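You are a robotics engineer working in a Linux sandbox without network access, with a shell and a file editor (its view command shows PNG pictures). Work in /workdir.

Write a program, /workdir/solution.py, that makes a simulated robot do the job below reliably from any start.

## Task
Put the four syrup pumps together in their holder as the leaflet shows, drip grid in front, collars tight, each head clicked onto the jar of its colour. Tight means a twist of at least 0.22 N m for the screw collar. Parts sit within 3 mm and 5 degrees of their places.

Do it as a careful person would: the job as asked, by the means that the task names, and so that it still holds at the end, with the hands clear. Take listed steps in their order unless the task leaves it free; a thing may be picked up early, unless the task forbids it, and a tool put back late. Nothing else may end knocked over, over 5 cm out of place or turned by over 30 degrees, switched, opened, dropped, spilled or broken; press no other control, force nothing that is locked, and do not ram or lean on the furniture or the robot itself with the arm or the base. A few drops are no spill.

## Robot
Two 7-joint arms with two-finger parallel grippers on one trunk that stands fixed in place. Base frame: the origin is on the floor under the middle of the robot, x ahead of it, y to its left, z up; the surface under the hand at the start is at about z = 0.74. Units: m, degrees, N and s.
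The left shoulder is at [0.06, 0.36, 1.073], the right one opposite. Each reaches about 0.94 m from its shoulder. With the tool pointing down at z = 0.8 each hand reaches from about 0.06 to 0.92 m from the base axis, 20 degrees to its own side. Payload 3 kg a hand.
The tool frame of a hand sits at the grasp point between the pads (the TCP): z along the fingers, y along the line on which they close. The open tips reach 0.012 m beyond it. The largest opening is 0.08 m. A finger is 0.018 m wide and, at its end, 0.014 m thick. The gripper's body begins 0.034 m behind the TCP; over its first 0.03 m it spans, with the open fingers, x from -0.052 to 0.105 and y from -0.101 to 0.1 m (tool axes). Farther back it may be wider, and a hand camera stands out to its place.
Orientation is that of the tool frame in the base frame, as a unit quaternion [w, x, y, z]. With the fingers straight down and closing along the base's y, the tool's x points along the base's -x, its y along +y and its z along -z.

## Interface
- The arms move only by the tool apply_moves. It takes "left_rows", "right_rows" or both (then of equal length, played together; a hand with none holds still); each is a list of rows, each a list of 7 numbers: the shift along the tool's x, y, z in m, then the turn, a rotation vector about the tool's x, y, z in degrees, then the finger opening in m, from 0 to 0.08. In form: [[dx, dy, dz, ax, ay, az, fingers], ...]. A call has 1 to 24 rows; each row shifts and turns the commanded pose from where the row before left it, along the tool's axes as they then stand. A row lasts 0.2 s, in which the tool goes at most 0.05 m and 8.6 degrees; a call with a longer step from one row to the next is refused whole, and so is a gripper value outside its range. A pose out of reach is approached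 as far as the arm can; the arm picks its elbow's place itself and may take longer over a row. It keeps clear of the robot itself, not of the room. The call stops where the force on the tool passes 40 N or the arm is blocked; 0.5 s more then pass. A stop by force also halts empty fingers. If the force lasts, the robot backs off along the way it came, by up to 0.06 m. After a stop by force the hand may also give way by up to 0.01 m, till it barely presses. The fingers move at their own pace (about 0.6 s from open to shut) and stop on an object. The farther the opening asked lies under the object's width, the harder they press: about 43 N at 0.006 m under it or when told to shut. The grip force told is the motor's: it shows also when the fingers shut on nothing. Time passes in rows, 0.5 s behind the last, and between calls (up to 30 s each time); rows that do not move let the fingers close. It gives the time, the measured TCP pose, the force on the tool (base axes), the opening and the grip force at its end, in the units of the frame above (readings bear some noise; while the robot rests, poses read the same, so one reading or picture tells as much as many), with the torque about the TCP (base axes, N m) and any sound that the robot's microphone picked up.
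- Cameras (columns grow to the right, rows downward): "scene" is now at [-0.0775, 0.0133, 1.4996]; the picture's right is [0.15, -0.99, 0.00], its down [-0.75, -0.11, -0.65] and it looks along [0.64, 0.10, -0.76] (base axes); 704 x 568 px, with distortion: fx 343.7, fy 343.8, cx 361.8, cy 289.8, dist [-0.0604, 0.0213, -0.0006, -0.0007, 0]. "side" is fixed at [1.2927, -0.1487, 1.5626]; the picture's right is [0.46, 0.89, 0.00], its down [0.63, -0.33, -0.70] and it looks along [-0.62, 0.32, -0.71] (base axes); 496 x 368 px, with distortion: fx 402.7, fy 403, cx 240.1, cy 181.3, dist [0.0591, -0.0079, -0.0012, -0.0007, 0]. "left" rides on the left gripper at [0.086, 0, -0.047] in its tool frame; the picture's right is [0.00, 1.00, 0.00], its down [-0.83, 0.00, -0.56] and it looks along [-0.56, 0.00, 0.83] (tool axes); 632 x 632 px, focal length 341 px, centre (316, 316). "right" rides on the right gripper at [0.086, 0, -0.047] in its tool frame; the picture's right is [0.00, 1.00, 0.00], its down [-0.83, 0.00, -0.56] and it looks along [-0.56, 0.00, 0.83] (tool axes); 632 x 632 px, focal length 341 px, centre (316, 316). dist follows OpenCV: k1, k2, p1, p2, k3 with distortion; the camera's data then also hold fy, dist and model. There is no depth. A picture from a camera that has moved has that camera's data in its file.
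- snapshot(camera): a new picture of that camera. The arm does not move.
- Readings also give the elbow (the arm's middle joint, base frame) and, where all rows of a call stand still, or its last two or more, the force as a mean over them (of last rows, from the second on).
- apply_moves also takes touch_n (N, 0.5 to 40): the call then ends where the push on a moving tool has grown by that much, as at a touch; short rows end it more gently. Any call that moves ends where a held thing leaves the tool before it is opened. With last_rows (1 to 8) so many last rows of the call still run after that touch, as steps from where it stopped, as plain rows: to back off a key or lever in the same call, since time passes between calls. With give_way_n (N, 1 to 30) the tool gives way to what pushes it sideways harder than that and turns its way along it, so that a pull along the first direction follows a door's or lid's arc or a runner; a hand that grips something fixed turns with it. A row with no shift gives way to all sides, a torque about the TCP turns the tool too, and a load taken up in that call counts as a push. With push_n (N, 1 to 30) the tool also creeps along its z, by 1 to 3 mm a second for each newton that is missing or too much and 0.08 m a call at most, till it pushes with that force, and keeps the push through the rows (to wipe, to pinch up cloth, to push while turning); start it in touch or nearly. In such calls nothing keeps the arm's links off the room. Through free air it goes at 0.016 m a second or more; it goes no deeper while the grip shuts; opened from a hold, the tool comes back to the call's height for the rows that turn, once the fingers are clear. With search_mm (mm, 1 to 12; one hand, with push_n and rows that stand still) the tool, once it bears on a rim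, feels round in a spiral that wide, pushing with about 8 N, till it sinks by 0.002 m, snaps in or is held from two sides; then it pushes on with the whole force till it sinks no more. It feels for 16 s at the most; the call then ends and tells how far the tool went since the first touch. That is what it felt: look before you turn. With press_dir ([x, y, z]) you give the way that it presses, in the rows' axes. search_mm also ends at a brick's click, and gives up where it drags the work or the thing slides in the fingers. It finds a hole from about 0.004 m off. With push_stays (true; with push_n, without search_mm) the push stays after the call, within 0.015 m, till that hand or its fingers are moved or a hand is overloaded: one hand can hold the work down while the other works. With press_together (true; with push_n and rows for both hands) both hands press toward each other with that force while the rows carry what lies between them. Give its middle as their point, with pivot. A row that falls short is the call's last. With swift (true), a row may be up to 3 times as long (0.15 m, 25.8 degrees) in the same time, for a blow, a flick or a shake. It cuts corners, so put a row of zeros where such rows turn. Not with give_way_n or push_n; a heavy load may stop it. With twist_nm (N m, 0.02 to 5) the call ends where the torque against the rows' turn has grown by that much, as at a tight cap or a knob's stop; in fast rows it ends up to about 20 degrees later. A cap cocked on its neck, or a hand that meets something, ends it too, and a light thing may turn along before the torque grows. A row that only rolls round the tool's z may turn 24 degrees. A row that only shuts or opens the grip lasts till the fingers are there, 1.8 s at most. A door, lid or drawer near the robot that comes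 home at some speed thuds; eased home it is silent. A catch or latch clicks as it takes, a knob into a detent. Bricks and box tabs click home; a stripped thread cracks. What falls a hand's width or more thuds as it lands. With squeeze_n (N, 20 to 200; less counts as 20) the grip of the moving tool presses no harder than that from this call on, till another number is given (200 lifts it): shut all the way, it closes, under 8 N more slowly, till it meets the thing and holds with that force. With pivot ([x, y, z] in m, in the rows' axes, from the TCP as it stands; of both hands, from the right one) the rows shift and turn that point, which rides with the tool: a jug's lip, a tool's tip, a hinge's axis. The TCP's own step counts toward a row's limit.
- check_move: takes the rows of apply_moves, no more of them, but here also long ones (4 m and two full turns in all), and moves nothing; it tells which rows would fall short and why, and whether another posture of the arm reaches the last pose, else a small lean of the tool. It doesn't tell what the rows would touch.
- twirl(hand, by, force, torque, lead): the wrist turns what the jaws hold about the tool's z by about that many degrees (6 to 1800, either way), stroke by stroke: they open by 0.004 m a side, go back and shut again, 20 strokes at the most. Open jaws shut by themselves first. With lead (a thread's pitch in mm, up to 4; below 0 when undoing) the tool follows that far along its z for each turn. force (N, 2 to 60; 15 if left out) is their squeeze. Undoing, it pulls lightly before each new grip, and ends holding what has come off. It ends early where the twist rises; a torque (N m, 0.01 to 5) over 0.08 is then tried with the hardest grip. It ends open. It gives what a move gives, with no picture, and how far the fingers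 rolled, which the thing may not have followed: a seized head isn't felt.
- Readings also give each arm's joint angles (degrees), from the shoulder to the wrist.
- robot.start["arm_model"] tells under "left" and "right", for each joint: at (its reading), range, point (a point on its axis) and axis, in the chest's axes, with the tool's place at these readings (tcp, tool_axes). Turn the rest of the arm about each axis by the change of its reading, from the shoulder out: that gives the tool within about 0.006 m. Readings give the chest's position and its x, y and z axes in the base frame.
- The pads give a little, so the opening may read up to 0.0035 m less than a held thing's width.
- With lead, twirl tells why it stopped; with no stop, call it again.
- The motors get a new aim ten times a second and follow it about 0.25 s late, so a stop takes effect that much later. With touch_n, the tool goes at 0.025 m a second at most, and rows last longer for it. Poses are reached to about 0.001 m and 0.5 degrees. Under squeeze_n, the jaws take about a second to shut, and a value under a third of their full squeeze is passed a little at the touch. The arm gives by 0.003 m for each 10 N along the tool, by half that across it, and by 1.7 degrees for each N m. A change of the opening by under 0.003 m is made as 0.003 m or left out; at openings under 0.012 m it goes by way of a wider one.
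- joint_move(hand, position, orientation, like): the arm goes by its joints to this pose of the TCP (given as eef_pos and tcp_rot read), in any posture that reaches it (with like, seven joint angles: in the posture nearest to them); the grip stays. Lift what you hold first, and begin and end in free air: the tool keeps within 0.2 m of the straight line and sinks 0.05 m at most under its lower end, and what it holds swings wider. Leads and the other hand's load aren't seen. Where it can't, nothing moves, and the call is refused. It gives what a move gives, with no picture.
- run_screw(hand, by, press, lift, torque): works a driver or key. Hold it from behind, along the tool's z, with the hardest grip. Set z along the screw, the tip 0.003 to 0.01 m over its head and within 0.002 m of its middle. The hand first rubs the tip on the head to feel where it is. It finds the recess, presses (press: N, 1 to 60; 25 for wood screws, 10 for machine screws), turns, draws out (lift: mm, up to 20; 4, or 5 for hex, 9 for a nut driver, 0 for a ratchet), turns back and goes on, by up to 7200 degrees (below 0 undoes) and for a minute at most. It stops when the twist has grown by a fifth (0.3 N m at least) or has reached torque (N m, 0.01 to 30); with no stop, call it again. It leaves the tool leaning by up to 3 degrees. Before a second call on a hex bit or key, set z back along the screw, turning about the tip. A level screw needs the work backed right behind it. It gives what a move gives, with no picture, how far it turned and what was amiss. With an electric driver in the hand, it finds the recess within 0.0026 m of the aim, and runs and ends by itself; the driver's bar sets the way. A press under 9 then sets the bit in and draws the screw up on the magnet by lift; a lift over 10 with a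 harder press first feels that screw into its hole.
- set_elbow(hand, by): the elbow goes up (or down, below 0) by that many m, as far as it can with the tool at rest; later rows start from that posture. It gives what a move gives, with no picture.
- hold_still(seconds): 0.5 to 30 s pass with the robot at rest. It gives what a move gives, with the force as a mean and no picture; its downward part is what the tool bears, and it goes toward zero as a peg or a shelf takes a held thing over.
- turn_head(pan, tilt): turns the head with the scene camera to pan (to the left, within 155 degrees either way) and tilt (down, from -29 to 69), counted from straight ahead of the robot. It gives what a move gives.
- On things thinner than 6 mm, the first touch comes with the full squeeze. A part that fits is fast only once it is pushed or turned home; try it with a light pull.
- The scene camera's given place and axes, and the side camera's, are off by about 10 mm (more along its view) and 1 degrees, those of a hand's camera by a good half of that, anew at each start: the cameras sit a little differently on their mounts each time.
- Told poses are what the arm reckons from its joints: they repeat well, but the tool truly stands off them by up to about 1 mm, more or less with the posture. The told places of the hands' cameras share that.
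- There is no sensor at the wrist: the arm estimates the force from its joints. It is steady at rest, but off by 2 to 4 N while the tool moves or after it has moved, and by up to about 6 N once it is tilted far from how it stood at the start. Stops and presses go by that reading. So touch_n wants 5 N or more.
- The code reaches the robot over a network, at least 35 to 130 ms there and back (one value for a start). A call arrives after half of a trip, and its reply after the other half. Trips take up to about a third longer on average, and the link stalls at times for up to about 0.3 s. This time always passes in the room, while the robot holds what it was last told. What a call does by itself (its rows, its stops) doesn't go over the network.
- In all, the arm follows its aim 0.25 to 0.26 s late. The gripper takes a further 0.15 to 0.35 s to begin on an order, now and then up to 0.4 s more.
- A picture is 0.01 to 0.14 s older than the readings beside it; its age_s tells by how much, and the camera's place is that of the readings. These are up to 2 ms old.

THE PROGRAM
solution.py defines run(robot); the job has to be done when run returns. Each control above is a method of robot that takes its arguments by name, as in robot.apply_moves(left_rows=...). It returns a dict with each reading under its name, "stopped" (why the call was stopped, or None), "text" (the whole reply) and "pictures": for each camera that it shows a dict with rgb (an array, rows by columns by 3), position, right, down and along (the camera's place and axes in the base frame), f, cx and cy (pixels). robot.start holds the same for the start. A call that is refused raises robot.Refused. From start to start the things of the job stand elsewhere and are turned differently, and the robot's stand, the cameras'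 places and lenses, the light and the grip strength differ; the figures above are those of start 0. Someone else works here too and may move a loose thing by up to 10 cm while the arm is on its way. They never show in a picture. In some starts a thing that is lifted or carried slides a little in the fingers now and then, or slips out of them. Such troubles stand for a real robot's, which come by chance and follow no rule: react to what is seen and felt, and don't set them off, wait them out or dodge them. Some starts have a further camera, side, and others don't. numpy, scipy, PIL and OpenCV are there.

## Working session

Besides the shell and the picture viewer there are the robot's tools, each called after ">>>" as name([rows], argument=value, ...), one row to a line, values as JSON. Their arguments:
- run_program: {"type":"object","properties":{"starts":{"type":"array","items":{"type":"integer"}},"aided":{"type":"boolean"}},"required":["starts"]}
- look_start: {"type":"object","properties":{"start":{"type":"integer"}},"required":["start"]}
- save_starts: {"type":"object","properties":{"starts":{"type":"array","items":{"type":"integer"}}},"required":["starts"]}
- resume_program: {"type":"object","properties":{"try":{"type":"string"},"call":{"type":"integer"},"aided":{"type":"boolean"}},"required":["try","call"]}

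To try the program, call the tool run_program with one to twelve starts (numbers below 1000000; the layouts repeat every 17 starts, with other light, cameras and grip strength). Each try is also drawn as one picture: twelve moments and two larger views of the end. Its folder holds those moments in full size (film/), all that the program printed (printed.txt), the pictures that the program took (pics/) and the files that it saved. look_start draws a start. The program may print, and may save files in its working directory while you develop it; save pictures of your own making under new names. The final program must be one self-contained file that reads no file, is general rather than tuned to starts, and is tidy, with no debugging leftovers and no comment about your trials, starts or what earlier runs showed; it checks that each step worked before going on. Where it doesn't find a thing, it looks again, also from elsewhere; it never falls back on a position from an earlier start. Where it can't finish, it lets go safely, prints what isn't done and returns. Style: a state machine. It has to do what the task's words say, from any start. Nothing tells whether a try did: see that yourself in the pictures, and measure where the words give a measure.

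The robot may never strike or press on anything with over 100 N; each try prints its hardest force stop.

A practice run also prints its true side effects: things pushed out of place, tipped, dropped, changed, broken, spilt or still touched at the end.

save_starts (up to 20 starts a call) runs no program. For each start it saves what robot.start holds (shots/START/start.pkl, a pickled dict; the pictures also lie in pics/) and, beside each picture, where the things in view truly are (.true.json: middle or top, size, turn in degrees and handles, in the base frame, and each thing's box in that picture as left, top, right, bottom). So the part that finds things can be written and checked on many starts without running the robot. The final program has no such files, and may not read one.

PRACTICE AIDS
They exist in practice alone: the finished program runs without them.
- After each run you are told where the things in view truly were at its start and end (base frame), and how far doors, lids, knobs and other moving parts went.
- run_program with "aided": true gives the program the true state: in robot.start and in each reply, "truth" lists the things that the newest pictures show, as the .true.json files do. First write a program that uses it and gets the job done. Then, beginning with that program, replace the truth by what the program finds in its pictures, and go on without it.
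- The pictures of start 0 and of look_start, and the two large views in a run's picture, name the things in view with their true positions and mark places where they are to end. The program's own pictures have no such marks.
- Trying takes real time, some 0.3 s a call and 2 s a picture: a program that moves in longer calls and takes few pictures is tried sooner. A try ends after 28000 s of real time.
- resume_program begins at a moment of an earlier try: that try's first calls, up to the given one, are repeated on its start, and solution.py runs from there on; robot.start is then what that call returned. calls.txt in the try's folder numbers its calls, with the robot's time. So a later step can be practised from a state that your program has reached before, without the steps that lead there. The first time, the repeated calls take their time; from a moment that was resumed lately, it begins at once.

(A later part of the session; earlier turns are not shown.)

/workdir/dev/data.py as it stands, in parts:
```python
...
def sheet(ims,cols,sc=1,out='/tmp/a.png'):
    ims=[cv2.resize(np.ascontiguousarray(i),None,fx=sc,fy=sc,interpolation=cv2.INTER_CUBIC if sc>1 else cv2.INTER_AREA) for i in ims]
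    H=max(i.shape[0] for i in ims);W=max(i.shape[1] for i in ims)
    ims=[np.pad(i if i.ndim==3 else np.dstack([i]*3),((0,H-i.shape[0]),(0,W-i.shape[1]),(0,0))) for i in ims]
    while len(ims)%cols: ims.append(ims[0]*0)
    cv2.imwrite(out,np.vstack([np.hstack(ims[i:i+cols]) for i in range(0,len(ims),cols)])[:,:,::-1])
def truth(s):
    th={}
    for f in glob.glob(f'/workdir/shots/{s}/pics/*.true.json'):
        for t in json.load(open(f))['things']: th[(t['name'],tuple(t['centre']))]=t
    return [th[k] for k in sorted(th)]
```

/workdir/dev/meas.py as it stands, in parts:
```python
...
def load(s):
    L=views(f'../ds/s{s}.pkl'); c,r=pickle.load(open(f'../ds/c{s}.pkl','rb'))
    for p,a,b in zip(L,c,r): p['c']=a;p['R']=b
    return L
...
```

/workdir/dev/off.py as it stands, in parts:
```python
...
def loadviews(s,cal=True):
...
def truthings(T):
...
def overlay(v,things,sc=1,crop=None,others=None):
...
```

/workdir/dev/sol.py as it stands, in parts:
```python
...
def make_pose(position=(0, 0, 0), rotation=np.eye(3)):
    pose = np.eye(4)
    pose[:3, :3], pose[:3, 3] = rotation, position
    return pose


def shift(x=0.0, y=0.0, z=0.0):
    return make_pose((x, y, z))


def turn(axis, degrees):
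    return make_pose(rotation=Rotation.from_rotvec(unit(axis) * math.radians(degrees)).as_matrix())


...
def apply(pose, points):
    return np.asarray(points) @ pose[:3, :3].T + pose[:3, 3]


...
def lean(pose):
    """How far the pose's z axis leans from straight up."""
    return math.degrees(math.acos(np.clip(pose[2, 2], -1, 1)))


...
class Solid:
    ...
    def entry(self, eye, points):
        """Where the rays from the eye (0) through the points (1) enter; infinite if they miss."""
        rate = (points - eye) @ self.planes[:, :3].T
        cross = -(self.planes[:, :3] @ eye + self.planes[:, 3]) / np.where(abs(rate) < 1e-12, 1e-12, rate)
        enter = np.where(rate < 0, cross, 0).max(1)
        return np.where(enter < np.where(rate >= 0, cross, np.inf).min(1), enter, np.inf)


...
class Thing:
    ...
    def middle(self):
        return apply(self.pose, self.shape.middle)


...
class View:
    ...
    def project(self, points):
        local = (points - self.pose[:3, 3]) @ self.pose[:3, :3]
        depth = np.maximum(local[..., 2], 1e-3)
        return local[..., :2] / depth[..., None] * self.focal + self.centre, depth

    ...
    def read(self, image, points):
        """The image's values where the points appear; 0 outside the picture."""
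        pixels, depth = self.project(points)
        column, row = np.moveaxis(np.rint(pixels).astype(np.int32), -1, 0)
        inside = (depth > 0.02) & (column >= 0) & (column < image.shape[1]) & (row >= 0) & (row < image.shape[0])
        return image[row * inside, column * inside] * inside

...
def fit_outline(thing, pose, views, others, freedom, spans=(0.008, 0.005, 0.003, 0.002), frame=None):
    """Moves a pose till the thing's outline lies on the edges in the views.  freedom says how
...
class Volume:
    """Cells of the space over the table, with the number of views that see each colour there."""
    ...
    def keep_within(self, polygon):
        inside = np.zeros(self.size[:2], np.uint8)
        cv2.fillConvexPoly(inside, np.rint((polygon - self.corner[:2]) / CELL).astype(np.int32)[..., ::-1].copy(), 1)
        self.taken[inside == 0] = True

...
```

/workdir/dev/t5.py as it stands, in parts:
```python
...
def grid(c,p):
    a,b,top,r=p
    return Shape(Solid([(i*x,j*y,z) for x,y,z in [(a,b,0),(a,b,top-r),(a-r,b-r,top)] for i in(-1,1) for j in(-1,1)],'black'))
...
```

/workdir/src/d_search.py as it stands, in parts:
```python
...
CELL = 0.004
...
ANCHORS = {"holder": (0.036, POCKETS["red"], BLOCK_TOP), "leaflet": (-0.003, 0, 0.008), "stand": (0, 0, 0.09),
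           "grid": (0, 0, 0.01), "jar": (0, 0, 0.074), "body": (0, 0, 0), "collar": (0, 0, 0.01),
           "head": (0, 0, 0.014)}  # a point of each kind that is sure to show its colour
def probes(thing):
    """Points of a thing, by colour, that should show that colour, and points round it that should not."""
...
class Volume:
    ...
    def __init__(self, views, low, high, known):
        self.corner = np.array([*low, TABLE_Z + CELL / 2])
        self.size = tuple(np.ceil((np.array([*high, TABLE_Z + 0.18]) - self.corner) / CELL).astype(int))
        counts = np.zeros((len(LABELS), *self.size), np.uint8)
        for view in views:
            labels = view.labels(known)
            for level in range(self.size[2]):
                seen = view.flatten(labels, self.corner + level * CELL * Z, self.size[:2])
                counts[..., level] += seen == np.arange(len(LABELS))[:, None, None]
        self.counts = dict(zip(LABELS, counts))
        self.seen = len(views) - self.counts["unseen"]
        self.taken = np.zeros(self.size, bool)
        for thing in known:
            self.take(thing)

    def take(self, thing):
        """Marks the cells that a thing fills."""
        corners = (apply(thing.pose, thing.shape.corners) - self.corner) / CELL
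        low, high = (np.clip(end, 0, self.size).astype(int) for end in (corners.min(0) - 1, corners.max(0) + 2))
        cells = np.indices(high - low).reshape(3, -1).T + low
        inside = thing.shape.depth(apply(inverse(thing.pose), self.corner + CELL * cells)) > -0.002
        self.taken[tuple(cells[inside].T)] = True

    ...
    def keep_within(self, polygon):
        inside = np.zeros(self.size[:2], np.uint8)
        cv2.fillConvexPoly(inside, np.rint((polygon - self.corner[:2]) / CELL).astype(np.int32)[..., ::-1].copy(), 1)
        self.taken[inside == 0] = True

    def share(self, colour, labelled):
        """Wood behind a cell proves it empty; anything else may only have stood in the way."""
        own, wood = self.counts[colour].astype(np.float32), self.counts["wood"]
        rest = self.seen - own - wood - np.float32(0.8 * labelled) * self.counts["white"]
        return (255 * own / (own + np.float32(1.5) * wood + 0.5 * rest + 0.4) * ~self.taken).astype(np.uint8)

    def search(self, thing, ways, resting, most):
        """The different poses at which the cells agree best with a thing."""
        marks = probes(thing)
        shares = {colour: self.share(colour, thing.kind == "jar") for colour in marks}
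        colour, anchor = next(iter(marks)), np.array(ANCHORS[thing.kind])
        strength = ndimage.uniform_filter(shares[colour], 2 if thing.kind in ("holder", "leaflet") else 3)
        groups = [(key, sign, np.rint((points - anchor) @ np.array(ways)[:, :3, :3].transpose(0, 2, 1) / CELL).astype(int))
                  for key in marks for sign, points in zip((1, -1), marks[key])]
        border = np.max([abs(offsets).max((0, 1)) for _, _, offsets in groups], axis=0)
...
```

```bash
cd /workdir; cat dev/base.py dev/xh2.py dev/e9.py dev/data.py; cat dev/t7.py
```

```text
import numpy as np, cv2, pickle, time, math
from scipy.spatial.transform import Rotation as Rot
def qmat(q): return Rot.from_quat([q[1],q[2],q[3],q[0]]).as_matrix()
def matq(R):
    q=Rot.from_matrix(R).as_quat(); return [float(q[3]),float(q[0]),float(q[1]),float(q[2])]
def rot(axis,deg):
    a=np.array(axis,float); return Rot.from_rotvec(a/np.linalg.norm(a)*np.radians(deg)).as_matrix()
DOWN=np.diag([-1.,1,-1])
def down(yaw=0,pitch=0): return rot([0,0,1],yaw)@rot([0,1,0],-pitch)@DOWN
class X:
    def __init__(s,robot):
        s.r=robot; s.last=robot.start; s.n=0
        s.grip={h:min(0.08,robot.start[h+'_opening']) for h in('left','right')}
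    def pose(s,h): return np.array(s.last[h+'_eef_pos']),qmat(s.last[h+'_tcp_rot'])
    def call(s,name,**k):
        t=time.time(); r=getattr(s.r,name)(**k); 
        if 'left_eef_pos' in r: s.last=r
        return r
    def rows(s,h,p,R,g,step=0.045,ang=8):
        p0,R0=s.pose(h); p=np.array(p,float)
        rv=Rot.from_matrix(R0.T@R).as_rotvec()
        n=max(1,int(np.ceil(np.linalg.norm(p-p0)/step)),int(np.ceil(np.degrees(np.linalg.norm(rv))/ang)))
        out=[];Rc=R0
        for i in range(n):
            d=Rc.T@(p-p0)/n
            out.append([*map(float,d),*map(float,np.degrees(rv)/n),float(g)]); Rc=Rc@Rot.from_rotvec(rv/n).as_matrix()
        return out
    def go(s,h,p,R,g=None,step=0.045,ang=8,**k):
        if g is not None: s.grip[h]=g
        rows=s.rows(h,p,R,s.grip[h],step,ang)
        for i in range(0,len(rows),24):
            r=s.call('apply_moves',**{h+'_rows':rows[i:i+24]},**k)
            if r['stopped']: print('stopped',r['stopped']); break
        p1,R1=s.pose(h)
        if s.n: print('go',h,np.round(p,4),'err',np.round(p1-p,4),round(np.degrees(Rot.from_matrix(R1.T@R).magnitude()),2),r[h+'_joint angles'],'F',r[h+'_force'],'op',r[h+'_opening'])
        return r
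    def snap(s,c,name):
        r=s.call('snapshot',camera=c); p=r['pictures'][c]
        p=dict(p); p['state']={k:v for k,v in s.last.items() if k not in('pictures',)}
        pickle.dump(p,open(name+'.pkl','wb')); return p
CA=np.radians(34.25); CAMR=np.array([[0,1,0],[-np.cos(CA),0,-np.sin(CA)],[-np.sin(CA),0,np.cos(CA)]]).T; CAMP=np.array([0.0856,0,-0.0465])
def lookat(pt,dist,yaw,pitch,lift=0):
    R=down(yaw,pitch); d=R@CAMR@[0,np.sin(np.radians(lift)),np.cos(np.radians(lift))]
    return np.array(pt)-dist*d-R@CAMP,R
def mksnap(robot,x,log):
    def snap(h,tag=''):
        r=robot.snapshot(camera=h); p=dict(r['pictures'][h]); p['rgb']=cv2.imencode('.png',p['rgb'])[1]
        p['hand']=h; p['tag']=tag; p['state']={k:v for k,v in x.last.items() if k not in('pictures','truth','text')}; log.append(p)
        pickle.dump(log,open('log.pkl','wb'))
    return snap
class Y(X):
    def __init__(s,robot):
        super().__init__(robot); s.cmd={h:s.pose(h) for h in('left','right')}
    def sync(s,h): s.cmd[h]=s.pose(h)
    def go(s,h,p,R,g=None,step=0.045,ang=8,**k):
        if g is not None: s.grip[h]=g
        p0,R0=s.cmd[h]; p=np.array(p,float); rv=Rot.from_matrix(R0.T@R).as_rotvec()
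        n=max(1,int(np.ceil(np.linalg.norm(p-p0)/step)),int(np.ceil(np.degrees(np.linalg.norm(rv))/ang)))
        fr=[1/n]*n
        if np.linalg.norm(p-p0)/n>0.012: fr=fr[:-1]+[.5/n,.3/n,.2/n]
        rows=[];Rc=R0
        for f in fr:
            rows.append([*map(float,Rc.T@(p-p0)*f),*map(float,np.degrees(rv)*f),float(s.grip[h])]); Rc=Rc@Rot.from_rotvec(rv*f).as_matrix()
        s.cmd[h]=(p,R)
        for i in range(0,len(rows),24):
            r=s.call('apply_moves',**{h+'_rows':rows[i:i+24]},**k)
            if r['stopped']: print('stopped',r['stopped'][:50]); s.sync(h); break
        return r
def tools(robot):
    x=Y(robot); log=[]; snap=mksnap(robot,x,log)
    def tr(name,cam='side',near=None,show=True):
        r=robot.snapshot(camera=cam)
        L=[(t['centre'],t['yaw'],t['tilt'],t['foot_top_z']) for t in r['truth'] if name in t['name']]
        if near is not None: L=sorted(L,key=lambda t:np.linalg.norm(np.array(t[0])[:2]-near[:2]))[:1]
        if show: print('  ',name,L)
        return L
    def grip(h,g,**k):
        x.grip[h]=g; r=x.call('apply_moves',**{h+'_rows':[[0,0,0,0,0,0,g]]},**k); print('grip',r[h+'_opening'],r[h+'_gripper_force'],r['time']); return r
    def say(r,h): print('  >',r['time'],r[h+'_eef_pos'],r[h+'_force'],r[h+'_ft_torque'],r[h+'_opening'],r[h+'_joint angles'][-1],[l for l in r['text'].split('\n') if not l.startswith(('left_','right_','chest','head','time','left j','right j','stops so'))])
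    return x,snap,tr,grip,say
def run(robot):
    x,snap,tr,grip,say=tools(robot)
    x.go('right',[0.5,-0.35,1.05],down())
    h='left'; G=np.array([0.752,0.006]); T=np.array([0.5835,0.0495])
    x.go(h,[*G,1.0],down(-89),0.062); x.sync(h); x.go(h,[*G,0.80],down(-89)); x.go(h,[*G,0.765],down(-89),step=0.005); grip(h,0); snap(h)
    x.go(h,[*G,0.83],down(-89),step=0.01); x.go(h,[*T,0.83],down(-90)); tr('grid'); snap(h)
    e=np.array([0.0015,0.0025])
    x.go(h,[*(T+e),0.786],down(-90),step=0.004); tr('grid'); snap(h)
    grip(h,0.058); tr('grid'); x.go(h,[*T,0.86],down(-90)); snap(h)
    x.go(h,[*T,0.86],down(0),0.04); snap(h)
    for d in ((-0.004,-0.004),(0,-0.004),(-0.003,0)):
        x.go(h,[*T,0.79],down(0))
        say(x.go(h,[*T,0.772],down(0),step=0.001,touch_n=6),h); p,R=x.pose(h); L=tr('grid')
        if L[0][3][1]<0.7648: break
        x.go(h,p+[0,0,-0.002],R); say(x.go(h,p+[*d,-0.003],R,step=0.001),h); tr('grid')
        x.go(h,p+[*d,0.01],R); tr('grid')
    x.go(h,[*T,0.86],down(0),0.04); snap(h)
import pickle,cv2,numpy as np,glob,json
def views(path):
    L=pickle.load(open(path,'rb'))
    for p in L:
        if p['rgb'].ndim!=3: p['rgb']=cv2.imdecode(p['rgb'],1)
    return L
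def sheet(ims,cols,sc=1,out='/tmp/a.png'):
    ims=[cv2.resize(np.ascontiguousarray(i),None,fx=sc,fy=sc,interpolation=cv2.INTER_CUBIC if sc>1 else cv2.INTER_AREA) for i in ims]
    H=max(i.shape[0] for i in ims);W=max(i.shape[1] for i in ims)
    ims=[np.pad(i if i.ndim==3 else np.dstack([i]*3),((0,H-i.shape[0]),(0,W-i.shape[1]),(0,0))) for i in ims]
    while len(ims)%cols: ims.append(ims[0]*0)
    cv2.imwrite(out,np.vstack([np.hstack(ims[i:i+cols]) for i in range(0,len(ims),cols)])[:,:,::-1])
def truth(s):
    th={}
    for f in glob.glob(f'/workdir/shots/{s}/pics/*.true.json'):
        for t in json.load(open(f))['things']: th[(t['name'],tuple(t['centre']))]=t
    return [th[k] for k in sorted(th)]
from off import *
ims=[]
for s,c in ((1,'white'),(8,'white'),(14,'white'),(15,'white'),(12,'yellow'),(6,'purple')):
    V,m=loadviews(s); K=[Thing(n,p) for n,p in pickle.load(open(f'../ds/w{s}.pkl','rb'))]
    vol=Volume(V,(0.2,-0.8),(1.08,0.8),[k for k in K if k.kind!='body'] if c=='white' else [])
    sh=vol.share(c,False); im=(np.dstack([sh[...,:8].max(2),sh[...,:8].max(2),sh.max(2)])*255).astype(np.uint8); im=cv2.resize(im,None,fx=1.9,fy=1.9,interpolation=cv2.INTER_NEAREST)
    for L,col,r in ((truthings(truth(s)),(0,255,0),12),(K,(255,0,0),16)):
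        for t in L:
            if t.name==('body' if c=='white' else c+(' head' if c=='yellow' else ' jar')): cv2.circle(im,tuple(((t.pose[:2,3]-[.2,-.8])/CELL*1.9).astype(int)[::-1].tolist()),r,col)
    ims.append(im[::-1,::-1])
sheet(ims,2,1)
```

View /workdir/start0/pics/000_scene.png

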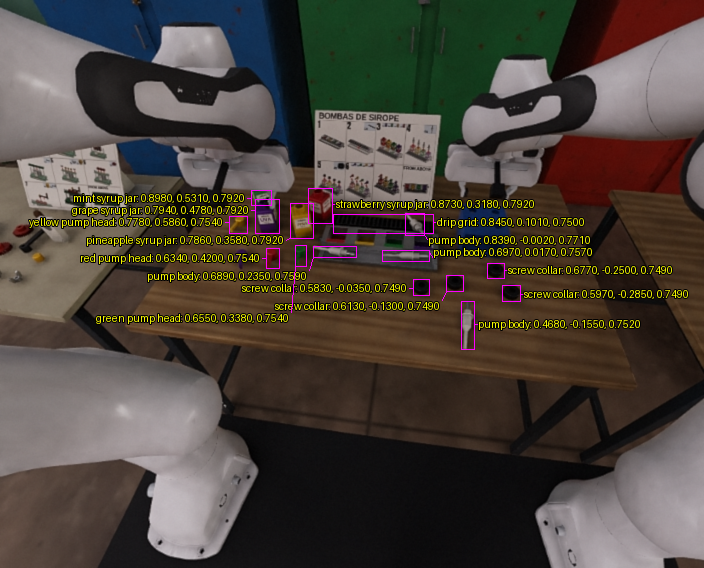

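```bash
cd /workdir && python - <<'E'
import re
s=open('src/d_search.py').read()
a=s.index("    def search(self, thing, ways, resting, most):")
s=s[:a]+'''    def anchors(self, thing, share, height):
        """The cells in and next to the most distinct patches of a thing's colour."""
        strength = ndimage.uniform_filter(share, 2 if thing.kind in ("holder", "leaflet") else 3).astype(np.int16)
        if height is not None:
            strength *= np.arange(self.size[2]) == int(height / CELL)
        if thing.kind in ("body", "collar", "head"):
            strength -= ndimage.uniform_filter(share, 11)
            peaks = np.argwhere((strength == ndimage.maximum_filter(strength, 7)) & (strength > 30))
            near = np.zeros(self.size, np.uint8)
            near[tuple(peaks[np.argsort(strength[tuple(peaks.T)])[-40:]].T)] = 1
            strength *= ndimage.maximum_filter(near, 9) * (strength > 0.7 * ndimage.maximum_filter(strength, 7))
        cells = np.argwhere(strength > 30)
        return cells[np.argsort(strength[tuple(cells.T)])[-6000:]]

    def search(self, thing, ways, resting, most):
        """The different poses at which the cells agree best with a thing."""
        marks = probes(thing)
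        shares = {colour: self.share(colour, thing.kind == "jar") for colour in marks}
        colour, anchor = next(iter(marks)), np.array(ANCHORS[thing.kind])
        turns = np.array(ways)[:, :3, :3].transpose(0, 2, 1)
        groups = [(key, sign, np.rint((points - anchor) @ turns / CELL).astype(int))
                  for key in marks for sign, points in zip((1, -1), marks[key])]
        border = np.max([abs(offsets).max((0, 1)) for _, _, offsets in groups], axis=0)
        padded = {key: np.pad(share, np.c_[border, border]) for key, share in shares.items()}
        strides, starts, found = np.array(padded[colour].strides), {}, []
        for number, way in enumerate(ways):
            height = round(apply(way, anchor)[2], 4) if resting else None
            if height not in starts:
                starts[height] = self.anchors(thing, shares[colour], height)
            cells = starts[height]
            index = (cells + border) @ strides
            score = sum(sign * padded[key].ravel()[index[:, None] + offsets[number] @ strides].mean(1)
                        for key, sign, offsets in groups) / (255 * len(marks))
            for k in np.argsort(-score)[:40]:
                place = self.corner + CELL * cells[k]
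                place[2] = TABLE_Z + height if resting else place[2]
                found.append((score[k], make_pose(place - way[:3, :3] @ anchor, way[:3, :3])))
        best, places = [], np.zeros((0, 3))
        for score, pose in sorted(found, key=lambda entry: -entry[0]):
            if score < 0.12 or len(best) == most:
                break
            if (np.linalg.norm(places - pose[:3, 3], axis=1) > (0.025 if thing.kind == "body" else 0.012)).all():
                best.append(pose)
                places = np.vstack([places, pose[:3, 3]])
        return best


def freedom(thing, pose):
    """How a fit may move a thing: only over the table where it stands on it, else in every way."""
    if thing.kind != "body" and lean(pose) < 3 and abs(pose[2, 3] - TABLE_Z) < 0.002:
        return 0.01, 0.01, 0, 0, 0, 10 * (thing.kind != "collar")
    return 0.01, 0.01, 0.01, 10, 10, 10


def look_alikes(thing):
    """Changes of a thing's pose that leave much of its outline where it is."""
    if thing.kind == "body":
        return [shift(z=along) @ turn(X, flip) for along in np.arange(-0.03, 0.031, 0.0075) for flip in (0, 180)]
    return [turn(Z, yaw) for yaw in {"head": range(0, 360, 12), "jar": range(0, 90, 15)}.get(thing.kind, [0])]


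def refine(thing, pose, views, known):
    """The best fit at a rough pose or at a pose that looks like it."""
    spans = (0.008, 0.005, 0.003, 0.002)
    wide = (0.02, 0.012) if thing.kind in ("leaflet", "grid", "jar") else ()
    best = fit_outline(thing, pose, views, known, freedom(thing, pose), wide + spans)
    for _ in range(2):
        if 0.3 < best.quality < 0.75 or thing.kind == "head":
            tries = [fit_outline(thing, best.pose @ change, views, known, freedom(thing, pose), spans[1:2])
                     for change in look_alikes(thing)]
            fit = max(tries, key=lambda entry: entry.quality)
            fit = fit_outline(thing, fit.pose, views, known, freedom(thing, pose), spans[1:])
            best, gain = max(best, fit, key=lambda entry: entry.quality), fit.quality - best.quality
            if gain < 0.02:
                break
    return best


def best_fits(volume, thing, ways, resting, views, known, most):
    """The likeliest poses of a thing, refined by its outline, the best first."""
    fits = [refine(thing, pose, views, known) for pose in volume.search(thing, ways, resting, most)]
    return sorted(fits, key=lambda fit: -fit.quality)
'''
open('src/d_search.py','w').write(s)
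E
cd dev; python -c "import off"; (python t6.py 0 1 2 3 4 5 6 7 8 > /tmp/o1 2>&1 & python t6.py 9 10 11 12 13 14 15 16 > /tmp/o2 2>&1; wait); cat /tmp/o1 /tmp/o2
```

```text
0 ho 87 le 80 st 97 ja 77  82  55  62 gr 73 he 92  85  90  77 co 97 94 90 85 bo 86 82 78 75 66 [ 0.2 -0.8] [1.08 0.8 ] t 50.8
1 ho 85 le 94 st 90 ja 61  70  69  64 gr 77 he 96  87  93  90 co 90 88 86 80 bo 89 88 85 33! 31 [ 0.29 -0.69] [1.08 0.65] t 51.0
2 ho 93 le 95 st 91 ja 74  69  76  60 gr 83 he 96  87  93  85 co 94 88 83 bo 85 82 82 79 33 [ 0.2 -0.8] [1.08 0.7 ] t 50.9
3 ho 85 le 93 st 90 ja 72  73  58  64 gr 81 he 96  88  87  94 co 93 89 88 bo 89 87 86 72 28 [ 0.25 -0.66] [1.08 0.7 ] t 49.4
4 ho 92 le 89 st 84 ja 79  73  76  74 gr 78 he 95  93  89  86 co 88 87 85 bo 87 84 75 46! 42 [ 0.24 -0.72] [1.08 0.6 ] t 49.0
5 ho 86 le 95 st 92 ja 80  65  56  58 gr 82 he 93  81  94  75 co 95 88 84 77 bo 90 87 81 61! 58 [ 0.24 -0.8 ] [1.08 0.8 ] t 48.8
6 ho 88 le 95 st 91 ja 74  72  61  66 gr 87 he 95  84  94  86 co 98 91 88 87 bo 91 87 84 76 47 [ 0.25 -0.63] [1.08 0.74] t 49.4
7 ho 85 le 93 st 90 ja 77  80  63  69 gr 81 he 93  87  86  90 co 89 89 87 86 bo 89 88 83 62! 28 [ 0.24 -0.68] [1.08 0.7 ] t 43.4
8 ho 88 le 95 st 91 ja 81  77  66  69 gr 89 he 94  84  91  84 co 87 83 81 78 bo 89 88 74 51! 36 [ 0.22 -0.6 ] [1.04 0.78] t 50.9
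9 ho 75 le 93 st 91 ja 77  75  47  64 gr 75 he 88  85  88  90 co 96 89 89 71 bo 90 83 75 52! 32 [ 0.24 -0.57] [1.08 0.8 ] t 49.0
10 ho 87 le 76 st 87 ja 73  78  69  71 gr 79 he 92  78  88  89 co 88 86 82 81 bo 92 87 75 30! 29 [ 0.25 -0.58] [1.08 0.8 ] t 45.8
11 ho 84 le 95 st 91 ja 70  68  67  74 gr 88 he 96  94  92  92 co 91 88 84 83 bo 90 90 87 80 38 [ 0.25 -0.61] [1.08 0.69] t 52.2
12 ho 91 le 95 st 92 ja 67  65  66  60 gr 79 he 95  84  86  84 co 92 92 90 86 bo 83 83 79 76 61 [ 0.25 -0.58] [1.08 0.8 ] t 54.4
13 ho 91 le 97 st 83 ja 81  78  76  70 gr 80 he 97  87  94  93 co 92 89 87 87 bo 92 83 79 44! 41 [ 0.3 -0.7] [1.08 0.65] t 48.5
14 ho 85 le 95 st 89 ja 80  78  76  74 gr 76 he 92  75  90  87 co 93 89 87 85 bo 83 83 52! 29! 26 [ 0.22 -0.7 ] [1.06 0.74] t 44.8
15 ho 91 le 91 st 91 ja 65  66  71  62 gr 77 he 93  89  91  90 co 91 88 86 80 bo 85 83 51! 26! 25 [ 0.3  -0.66] [1.08 0.64] t 46.3
16 ho 86 le 93 st 89 ja 78  62  67  73 gr 72 he 97  86  94  96 co 97 90 89 83 bo 87 84 83 72! 45 [ 0.25 -0.71] [1.08 0.6 ] t 51.0
```

```bash
cd /workdir/dev; cat > t9.py <<'E'
from off import *
np.set_printoptions(precision=3,suppress=True,linewidth=170)
ims=[]
for s in map(int,sys.argv[2:]):
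    name=sys.argv[1]
    V,m=loadviews(s); K=[Thing(n,p) for n,p in pickle.load(open(f'../ds/w{s}.pkl','rb'))]
    T=[u for u in truthings(truth(s)) if u.name==name]; F=[k for k in K if k.name==name]
    for u in T:
        e=min(np.linalg.norm(u.middle-f.middle) for f in F)
        if e>0.004:
            O=[k for k in K if k.name!=name]
            f=refine(u,u.pose,V,O)
            print(s,'truth',u.middle,round(lean(u.pose)),'nearest',round(e,3),'refit',round(f.quality,2),f.count,Thing(name,f.pose).middle-u.middle)
            W=sorted(V,key=lambda v:np.linalg.norm(v.project(u.middle)[0]-[316,250])/600+v.project(u.middle)[1])
            W=[v for v in W if v.read(v.free,u.middle[None])[0]][:2]
            for v in W: 
                im=overlay(v,F,2,(u.middle,110),K); cv2.putText(im,str(s),(4,16),0,.6,(255,255,0),2); ims.append(im)
sheet(ims,6)
E
python t9.py body 1 4 5 7 8 9 10 13 14 15 16; cp /tmp/a.png /tmp/b.png; python t9.py collar 2 3 4
```

```text
1 truth [ 0.776 -0.407  0.752] 83 nearest 0.199 refit 0.77 843 [-0.    -0.    -0.001]
4 truth [ 0.739 -0.563  0.752] 83 nearest 0.214 refit 0.84 1011 [ 0.001 -0.001  0.   ]
5 truth [ 0.713 -0.056  0.752] 83 nearest 0.134 refit 0.85 1521 [-0.     0.     0.001]
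7 truth [ 0.828 -0.31   0.752] 83 nearest 0.28 refit 0.85 1380 [-0.001 -0.001 -0.   ]
8 truth [0.72  0.188 0.758] 87 nearest 0.007 refit 0.72 2328 [ 0.    -0.001 -0.001]
9 truth [0.632 0.184 0.813] 0 nearest 0.19 refit 0.83 1713 [-0.    -0.    -0.001]
10 truth [ 0.653 -0.068  0.758] 95 nearest 0.208 refit 0.82 1844 [ 0.    -0.002  0.   ]
13 truth [ 0.9   -0.297  0.753] 83 nearest 0.205 refit 0.78 1362 [-0.     0.    -0.001]
14 truth [0.482 0.217 0.752] 83 nearest 0.178 refit 0.92 1613 [0.001 0.001 0.   ]
14 truth [0.709 0.092 0.758] 87 nearest 0.009 refit 0.23 2132 [ 0.    -0.001 -0.002]
15 truth [ 0.808 -0.52   0.758] 95 nearest 0.253 refit 0.96 1106 [-0.001 -0.001 -0.   ]
15 truth [ 0.882 -0.318  0.752] 83 nearest 0.277 refit 0.86 1210 [-0.    -0.     0.001]
16 truth [ 0.609 -0.588  0.755] 81 nearest 0.184 refit 0.87 915 [-0.001 -0.    -0.001]
2 truth [ 0.656 -0.414  0.749] 0 nearest 0.136 refit 0.97 714 [0.    0.001 0.   ]
3 truth [ 0.766 -0.374  0.749] 0 nearest 0.188 refit 0.88 576 [-0.  0.  0.]
4 truth [ 0.653 -0.481  0.749] 0 nearest 0.089 refit 0.97 572 [ 0.001 -0.001  0.   ]
```

View /tmp/b.png

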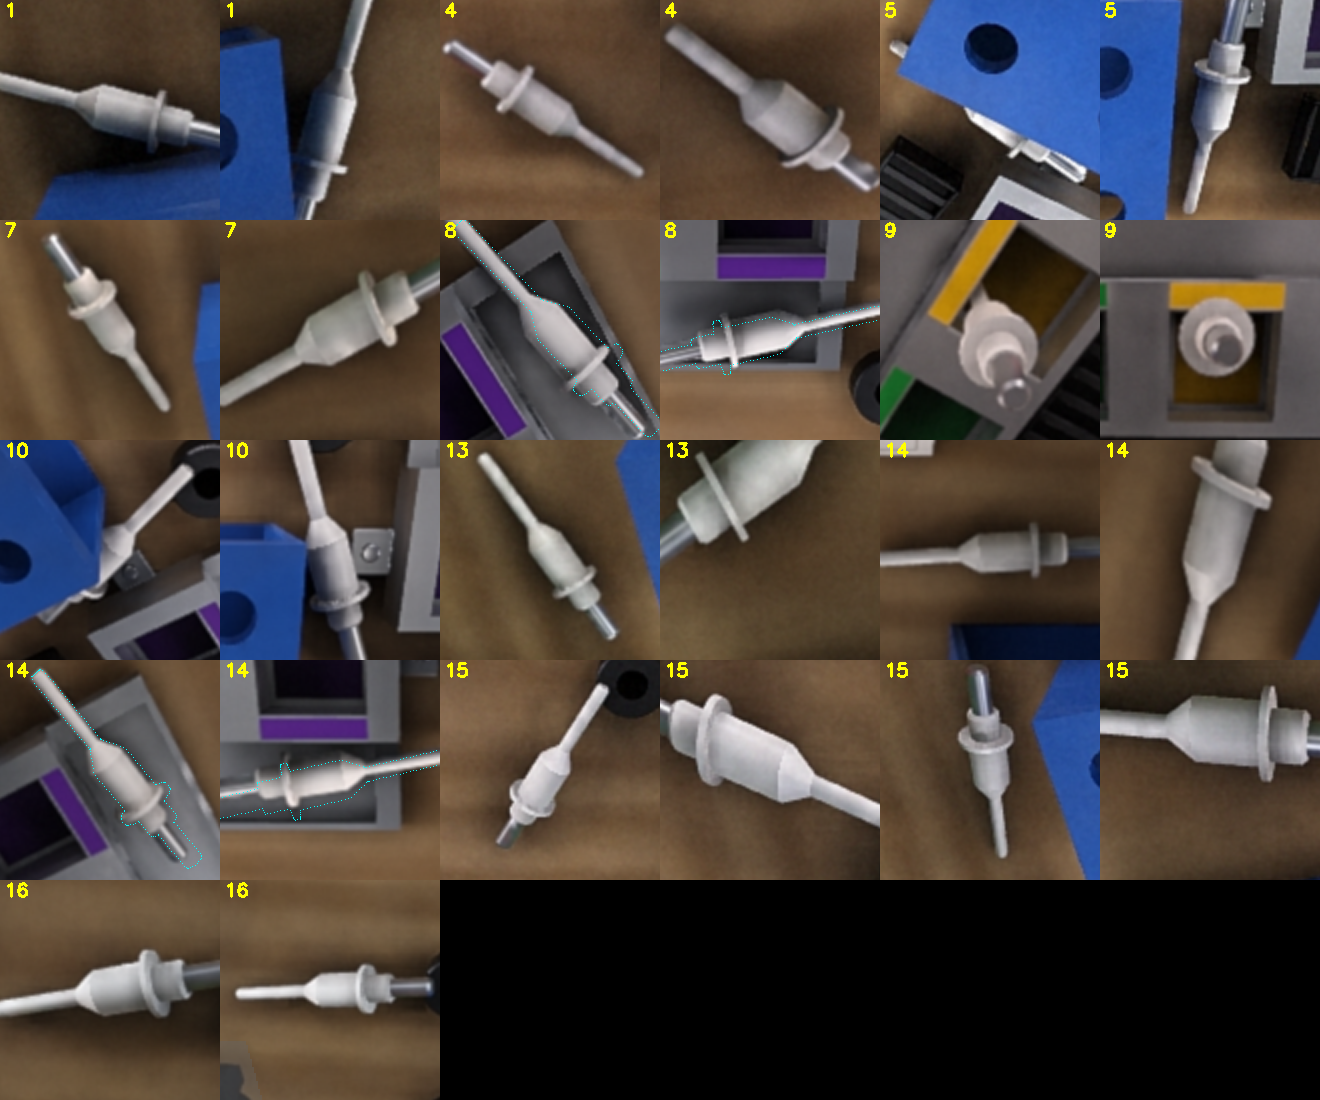

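```bash
cd /workdir && python - <<'E'
s=open('src/d_search.py').read()
a=s.index("        strides, starts, found = ")
b=s.index("        best, places = [], np.zeros((0, 3))")
s=s[:a]+'''        strides, found = np.array(padded[colour].strides), []
        heights = np.array([round(apply(way, anchor)[2], 4) * resting for way in ways])
        for height in set(heights):
            cells = self.anchors(thing, shares[colour], height if resting else None)
            index, numbers = (cells + border) @ strides, np.flatnonzero(heights == height)
            scores = np.array([sum(sign * padded[key].ravel()[index[:, None] + offsets[number] @ strides].mean(1)
                                   for key, sign, offsets in groups) for number in numbers]) / (255 * len(marks))
            for cell, score, number in zip(cells, scores.max(0), numbers[scores.argmax(0)]):
                place, rotation = self.corner + CELL * cell, ways[number][:3, :3]
                place[2] = TABLE_Z + height if resting else place[2]
                found.append((score, make_pose(place - rotation @ anchor, rotation)))
'''+s[b:]
open('src/d_search.py','w').write(s)
E
cd dev; python -c "import off"; (python t6.py 0 1 2 3 4 5 6 7 8 > /tmp/o1 2>&1 & python t6.py 9 10 11 12 13 14 15 16 > /tmp/o2 2>&1; wait); cat /tmp/o1 /tmp/o2 | cut -c1-150
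```

```text
0 ho 87 le 80 st 97 ja 77  82  55  62 gr 73 he 92  85  90  77 co 97 94 90 85 bo 86 82 78 75 66 [ 0.2 -0.8] [1.08 0.8 ] t 41.2
1 ho 85 le 94 st 90 ja 61  70  69  64 gr 77 he 96  87  93  90 co 90 88 86 80 bo 89 88 85 33! 31 [ 0.29 -0.69] [1.08 0.65] t 39.9
2 ho 93 le 95 st 91 ja 74  69  76  60 gr 83 he 96  87  93  85 co 94 88 83 bo 85 82 82 80 27 [ 0.2 -0.8] [1.08 0.7 ] t 40.8
3 ho 85 le 93 st 90 ja 72  73  58  64 gr 81 he 96  88  87  94 co 93 89 88 bo 89 87 86 72 29 [ 0.25 -0.66] [1.08 0.7 ] t 40.7
4 ho 92 le 89 st 84 ja 79  73  76  74 gr 78 he 95  93  89  86 co 88 87 85 bo 87 84 75 24! 23 [ 0.24 -0.72] [1.08 0.6 ] t 40.9
5 ho 86 le 95 st 92 ja 80  65  56  58 gr 82 he 93  81  94  75 co 95 88 84 77 bo 90 87 81 61! 58 [ 0.24 -0.8 ] [1.08 0.8 ] t 42.6
6 ho 88 le 95 st 91 ja 74  72  61  66 gr 87 he 95  84  94  86 co 98 91 88 87 bo 91 87 84 76 47 [ 0.25 -0.63] [1.08 0.74] t 44.4
7 ho 85 le 93 st 90 ja 77  80  63  69 gr 81 he 93  87  86  90 co 89 89 87 86 bo 89 88 83 29! 28 [ 0.24 -0.68] [1.08 0.7 ] t 39.3
8 ho 88 le 95 st 91 ja 81  77  66  69 gr 89 he 94  84  91  84 co 87 83 81 78 bo 89 88 74 51! 36 [ 0.22 -0.6 ] [1.04 0.78] t 48.1
9 ho 75 le 93 st 91 ja 77  75  47  64 gr 75 he 88  85  88  90 co 96 89 89 71 bo 90 83 75 52! 32 [ 0.24 -0.57] [1.08 0.8 ] t 39.2
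10 ho 87 le 76 st 87 ja 73  78  69  71 gr 79 he 92  78  88  89 co 88 86 82 81 bo 92 87 75 30! 25 [ 0.25 -0.58] [1.08 0.8 ] t 37.6
11 ho 84 le 95 st 91 ja 70  68  67  74 gr 88 he 96  94  92  92 co 91 88 84 83 bo 90 90 87 80 38 [ 0.25 -0.61] [1.08 0.69] t 42.3
12 ho 91 le 95 st 92 ja 67  65  66  60 gr 79 he 95  84  86  84 co 92 92 90 86 bo 83 83 79 76 61 [ 0.25 -0.58] [1.08 0.8 ] t 46.0
13 ho 91 le 97 st 83 ja 81  78  76  70 gr 80 he 97  87  94  93 co 92 89 87 87 bo 92 83 79 44! 41 [ 0.3 -0.7] [1.08 0.65] t 40.5
14 ho 85 le 95 st 89 ja 80  78  76  74 gr 76 he 92  75  90  87 co 93 89 87 85 bo 83 83 51! 31! 29 [ 0.22 -0.7 ] [1.06 0.74] t 38.5
15 ho 91 le 91 st 91 ja 65  66  71  62 gr 77 he 93  89  91  90 co 91 88 86 80 bo 85 83 51! 26! 25 [ 0.3  -0.66] [1.08 0.64] t 42.1
16 ho 86 le 93 st 89 ja 78  62  67  73 gr 72 he 97  86  94  96 co 97 90 89 83 bo 87 84 83 72! 29 [ 0.25 -0.71] [1.08 0.6 ] t 44.8
```

```bash
cd /workdir/dev; cat > t8.py <<'E'
from off import *
np.set_printoptions(precision=3,suppress=True,linewidth=170)
ims=[]
for s,name,p in ((4,'body',[ 0.739,-0.563,0.752]),(7,'body',[0.828,-0.31,0.752]),(15,'body',[0.882,-0.318,0.752]),(2,'collar',[0.656,-0.414,0.749])):
    V,m=loadviews(s); K=[Thing(n,p) for n,p in pickle.load(open(f'../ds/w{s}.pkl','rb')) if n!=name and n!='body']
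    vol=Volume(V,(0.2,-0.8),(1.08,0.8),K); vol.keep_within(pickle.load(open(f'../ds/tab{s}.pkl','rb'))); t=Thing(name)
    c='white' if name=='body' else 'black'
    sh=vol.share(c,False); cells=vol.anchors(t,sh,None if name=='body' else 0.01)
    i=np.rint((np.array(p)-vol.corner)/CELL).astype(int)
    print(s,len(cells),'near',(np.linalg.norm(cells-i,axis=1)<4).sum(), {k:int(v[tuple(i)]) for k,v in vol.counts.items()}, sh[tuple(i)], vol.taken[tuple(i)])
    im=np.dstack([sh[...,:8].max(2),sh[...,:8].max(2),sh.max(2)]); im[cells[:,0],cells[:,1]]=(255,0,0)
    im=cv2.resize(im,None,fx=1.9,fy=1.9,interpolation=cv2.INTER_NEAREST); cv2.circle(im,(int(i[1]*1.9),int(i[0]*1.9)),22,(0,255,0)); ims.append(im[::-1,::-1])
sheet(ims,2)
E
python t8.py
```

```text
4 1650 near 0 {'unseen': 12, 'other': 0, 'wood': 0, 'black': 0, 'white': 4, 'red': 0, 'yellow': 0, 'green': 0, 'purple': 0, 'blue': 2} 188 False
7 1963 near 0 {'unseen': 8, 'other': 0, 'wood': 0, 'black': 0, 'white': 7, 'red': 0, 'yellow': 0, 'green': 0, 'purple': 0, 'blue': 3} 200 False
15 2109 near 0 {'unseen': 7, 'other': 0, 'wood': 0, 'black': 0, 'white': 7, 'red': 0, 'yellow': 0, 'green': 0, 'purple': 0, 'blue': 4} 189 False
2 523 near 28 {'unseen': 8, 'other': 1, 'wood': 0, 'black': 7, 'white': 1, 'red': 0, 'yellow': 0, 'green': 0, 'purple': 0, 'blue': 1} 200 False
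```

View /tmp/a.png

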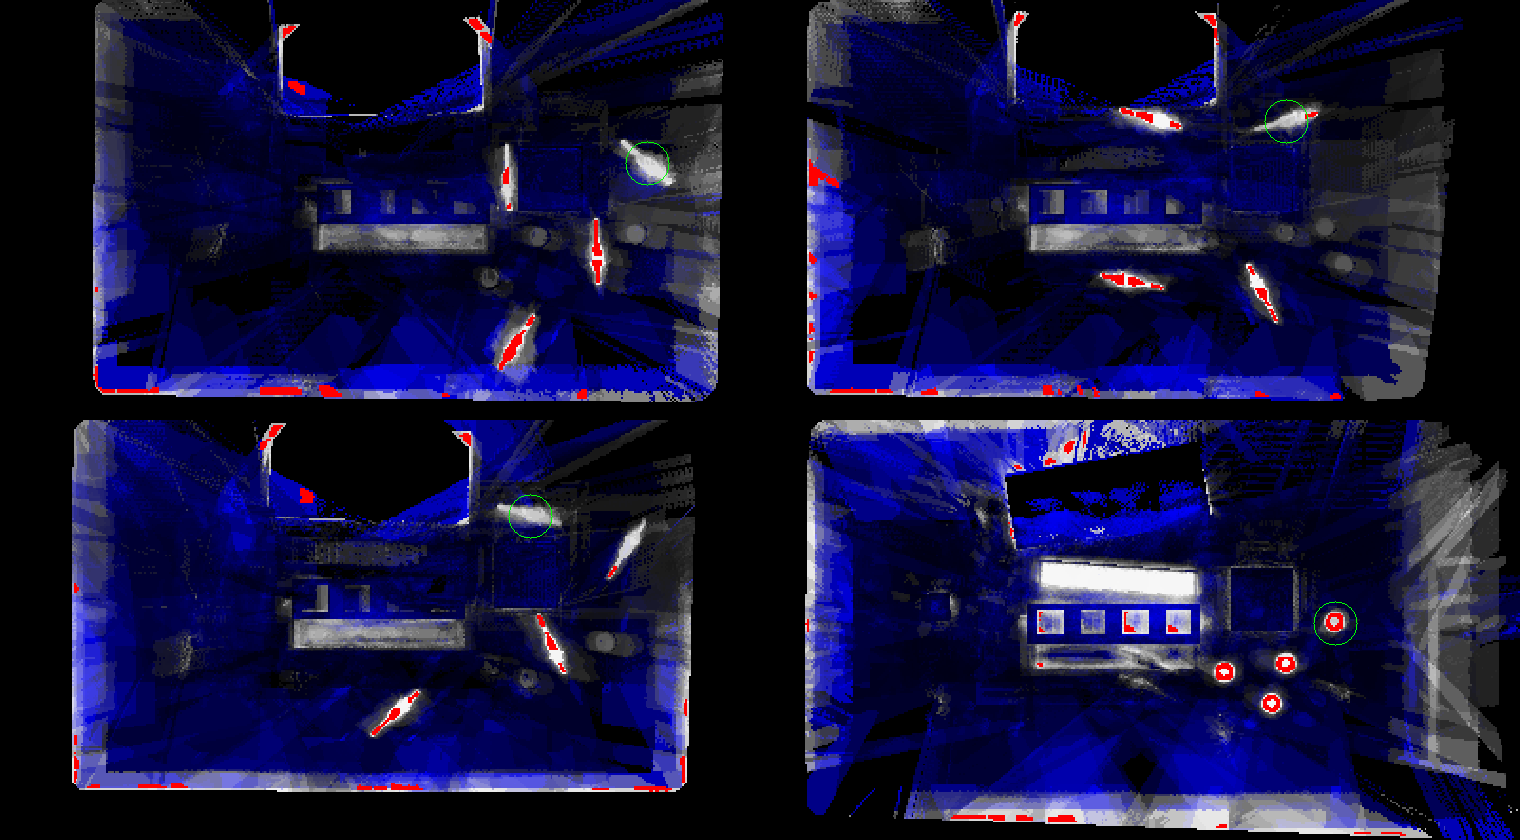

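```bash
cd /workdir && python - <<'E'
s=open('src/d_search.py').read()
a=s.index("    def anchors(self")
b=s.index("    def search(self")
s=s[:a]+'''    def anchors(self, thing, share, height):
        """The cells that show a thing's colour best; with no height given, those that stand out
        most from their surroundings and are near something to lie on."""
        strength = ndimage.uniform_filter(share, 2 if thing.kind in ("holder", "leaflet") else 3).astype(np.float32)
        if height is None:
            around, room = (ndimage.uniform_filter(grid.astype(np.float32), (25, 25, 1)) for grid in (share, ~self.taken))
            ground = np.maximum.accumulate(self.filled * np.arange(self.size[2], dtype=np.int8), axis=2)
            above = CELL * (np.arange(self.size[2], dtype=np.int8) - ndimage.maximum_filter(ground, (9, 9, 1)))
            strength -= around / (room + 0.01) + 900 * np.maximum(above.astype(np.float32) - 0.03, 0)
            strength *= strength > 0.85 * ndimage.maximum_filter(strength, 5)
        else:
            strength *= np.arange(self.size[2]) == int(height / CELL)
        cells = np.argwhere(strength > 50)
        return cells[np.argsort(strength[tuple(cells.T)])[-(4000 if height is None else 8000):]]

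'''+s[b:]
s=s.replace('''(0.025 if thing.kind == "body" else 0.012)''','''(0.025 if thing.kind in ("body", "collar") else 0.012)''')
s=s.replace('''        self.taken = np.zeros(self.size, bool)
''','''        self.filled, self.taken = np.zeros((2, *self.size), bool)  # by known things; by them or off the table
''').replace("        self.taken[tuple(cells[inside].T)] = True","        self.filled[tuple(cells[inside].T)] = self.taken[tuple(cells[inside].T)] = True")
s=s.replace("        self.taken[inside == 0] = True","        self.taken[~ndimage.binary_erosion(inside, iterations=6, border_value=1)] = True")
open('src/d_search.py','w').write(s)
E
cd dev; python t8.py;  (python t6.py 0 1 2 3 4 5 6 7 8 > /tmp/o1 2>&1 & python t6.py 9 10 11 12 13 14 15 16 > /tmp/o2 2>&1; wait); cat /tmp/o1 /tmp/o2 | sed 's/ja.*gr//; s/he.*co/co/'
```

```text
4 3038 near 120 {'unseen': 12, 'other': 0, 'wood': 0, 'black': 0, 'white': 4, 'red': 0, 'yellow': 0, 'green': 0, 'purple': 0, 'blue': 2} 188 False
7 3112 near 112 {'unseen': 8, 'other': 0, 'wood': 0, 'black': 0, 'white': 7, 'red': 0, 'yellow': 0, 'green': 0, 'purple': 0, 'blue': 3} 200 False
15 3462 near 76 {'unseen': 7, 'other': 0, 'wood': 0, 'black': 0, 'white': 7, 'red': 0, 'yellow': 0, 'green': 0, 'purple': 0, 'blue': 4} 189 False
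2 6555 near 45 {'unseen': 8, 'other': 1, 'wood': 0, 'black': 7, 'white': 1, 'red': 0, 'yellow': 0, 'green': 0, 'purple': 0, 'blue': 1} 200 False
0 ho 87 le 80 st 97  73 co 97 94 89 85 17 bo 86 82 78 74 34 [ 0.2 -0.8] [1.08 0.8 ] t 29.9
1 ho 85 le 94 st 90  77 co 90 88 86 80 29 bo 89 88 85 77 29 [ 0.29 -0.69] [1.08 0.65] t 36.3
2 ho 93 le 95 st 91  83 co 97 94 88 83 24 bo 85 82 82 80 28 [ 0.2 -0.8] [1.08 0.7 ] t 35.4
3 ho 85 le 93 st 90  81 co 93 89 89 88 21 bo 89 87 86 72 43 [ 0.25 -0.66] [1.08 0.7 ] t 40.8
4 ho 92 le 89 st 84  78 co 96 88 87 85 28 bo 88 84 83 75 28 [ 0.24 -0.72] [1.08 0.6 ] t 42.8
5 ho 86 le 95 st 92  82 co 95 88 84 77 15 bo 90 88 85 81 58 [ 0.24 -0.8 ] [1.08 0.8 ] t 41.8
6 ho 88 le 95 st 91  87 co 98 91 88 87 20 bo 91 87 84 76 47 [ 0.25 -0.63] [1.08 0.74] t 42.2
7 ho 85 le 93 st 90  81 co 89 89 87 86 21 bo 89 88 84 83 49 [ 0.24 -0.68] [1.08 0.7 ] t 39.7
8 ho 88 le 95 st 91  89 co 87 83 81 78 19 bo 90 89 74 55! 51 [ 0.22 -0.6 ] [1.04 0.78] t 39.5
9 ho 75 le 93 st 91  75 co 97 89 89 71 14 bo 89 83 83 75 52 [ 0.24 -0.57] [1.08 0.8 ] t 30.9
10 ho 87 le 76 st 87  79 co 87 86 81 81 42 bo 92 87 82 76 30 [ 0.25 -0.58] [1.08 0.8 ] t 32.9
11 ho 84 le 95 st 91  88 co 91 88 83 83 12 bo 90 89 87 80 28 [ 0.25 -0.61] [1.08 0.69] t 36.7
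12 ho 91 le 95 st 92  79 co 92 92 90 85 8 bo 84 83 78 76 70 [ 0.25 -0.58] [1.08 0.8 ] t 41.1
13 ho 91 le 97 st 83  80 co 92 89 87 87 30 bo 92 83 79 78 44 [ 0.3 -0.7] [1.08 0.65] t 41.7
14 ho 85 le 95 st 89  76 co 93 89 87 85 15 bo 92 83 83 51! 26 [ 0.22 -0.7 ] [1.06 0.74] t 38.1
15 ho 91 le 91 st 91  77 co 91 88 86 80 9 bo 95 86 85 83 51 [ 0.3  -0.66] [1.08 0.64] t 44.8
16 ho 86 le 93 st 89  72 co 96 90 89 83 17 bo 87 87 85 83 72 [ 0.25 -0.71] [1.08 0.6 ] t 43.4
```

```bash
cd /workdir/dev; cat > t10.py <<'E'
from off import *
np.set_printoptions(precision=3,suppress=True,linewidth=170)
ims=[]
for s,p in ((8,[0.72,0.188,0.758]),(14,[0.709,0.092,0.758])):
    V,m=loadviews(s); K=[Thing(n,p) for n,p in pickle.load(open(f'../ds/w{s}.pkl','rb'))]
    O=[k for k in K if k.name!='body']
    u=min([u for u in truthings(truth(s)) if u.name=='body'],key=lambda u:np.linalg.norm(u.middle-p))
    f=min([u for u in K if u.name=='body'],key=lambda u:np.linalg.norm(u.middle-p))
    print(u.pose[:3,3],u.pose[:3,2],f.pose[:3,3],f.pose[:3,2])
    W=sorted(V,key=lambda v:np.linalg.norm(v.project(u.middle)[0]-[316,250])/600+v.project(u.middle)[1])
    W=[v for v in W if v.read(v.free,u.middle[None])[0]][:10:2]
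    for t in (u,f):
        for v in W: ims.append(overlay(v,[t],2,(u.middle,150),O))
sheet(ims,5)
E
python t10.py
```

```text
[0.719 0.196 0.758] [-0.156  0.986  0.052] [0.918 0.448 0.751] [-0.099 -0.986  0.131]
[0.71  0.1   0.758] [0.139 0.989 0.052] [0.714 0.086 0.766] [ 0.18  -0.972  0.149]
```

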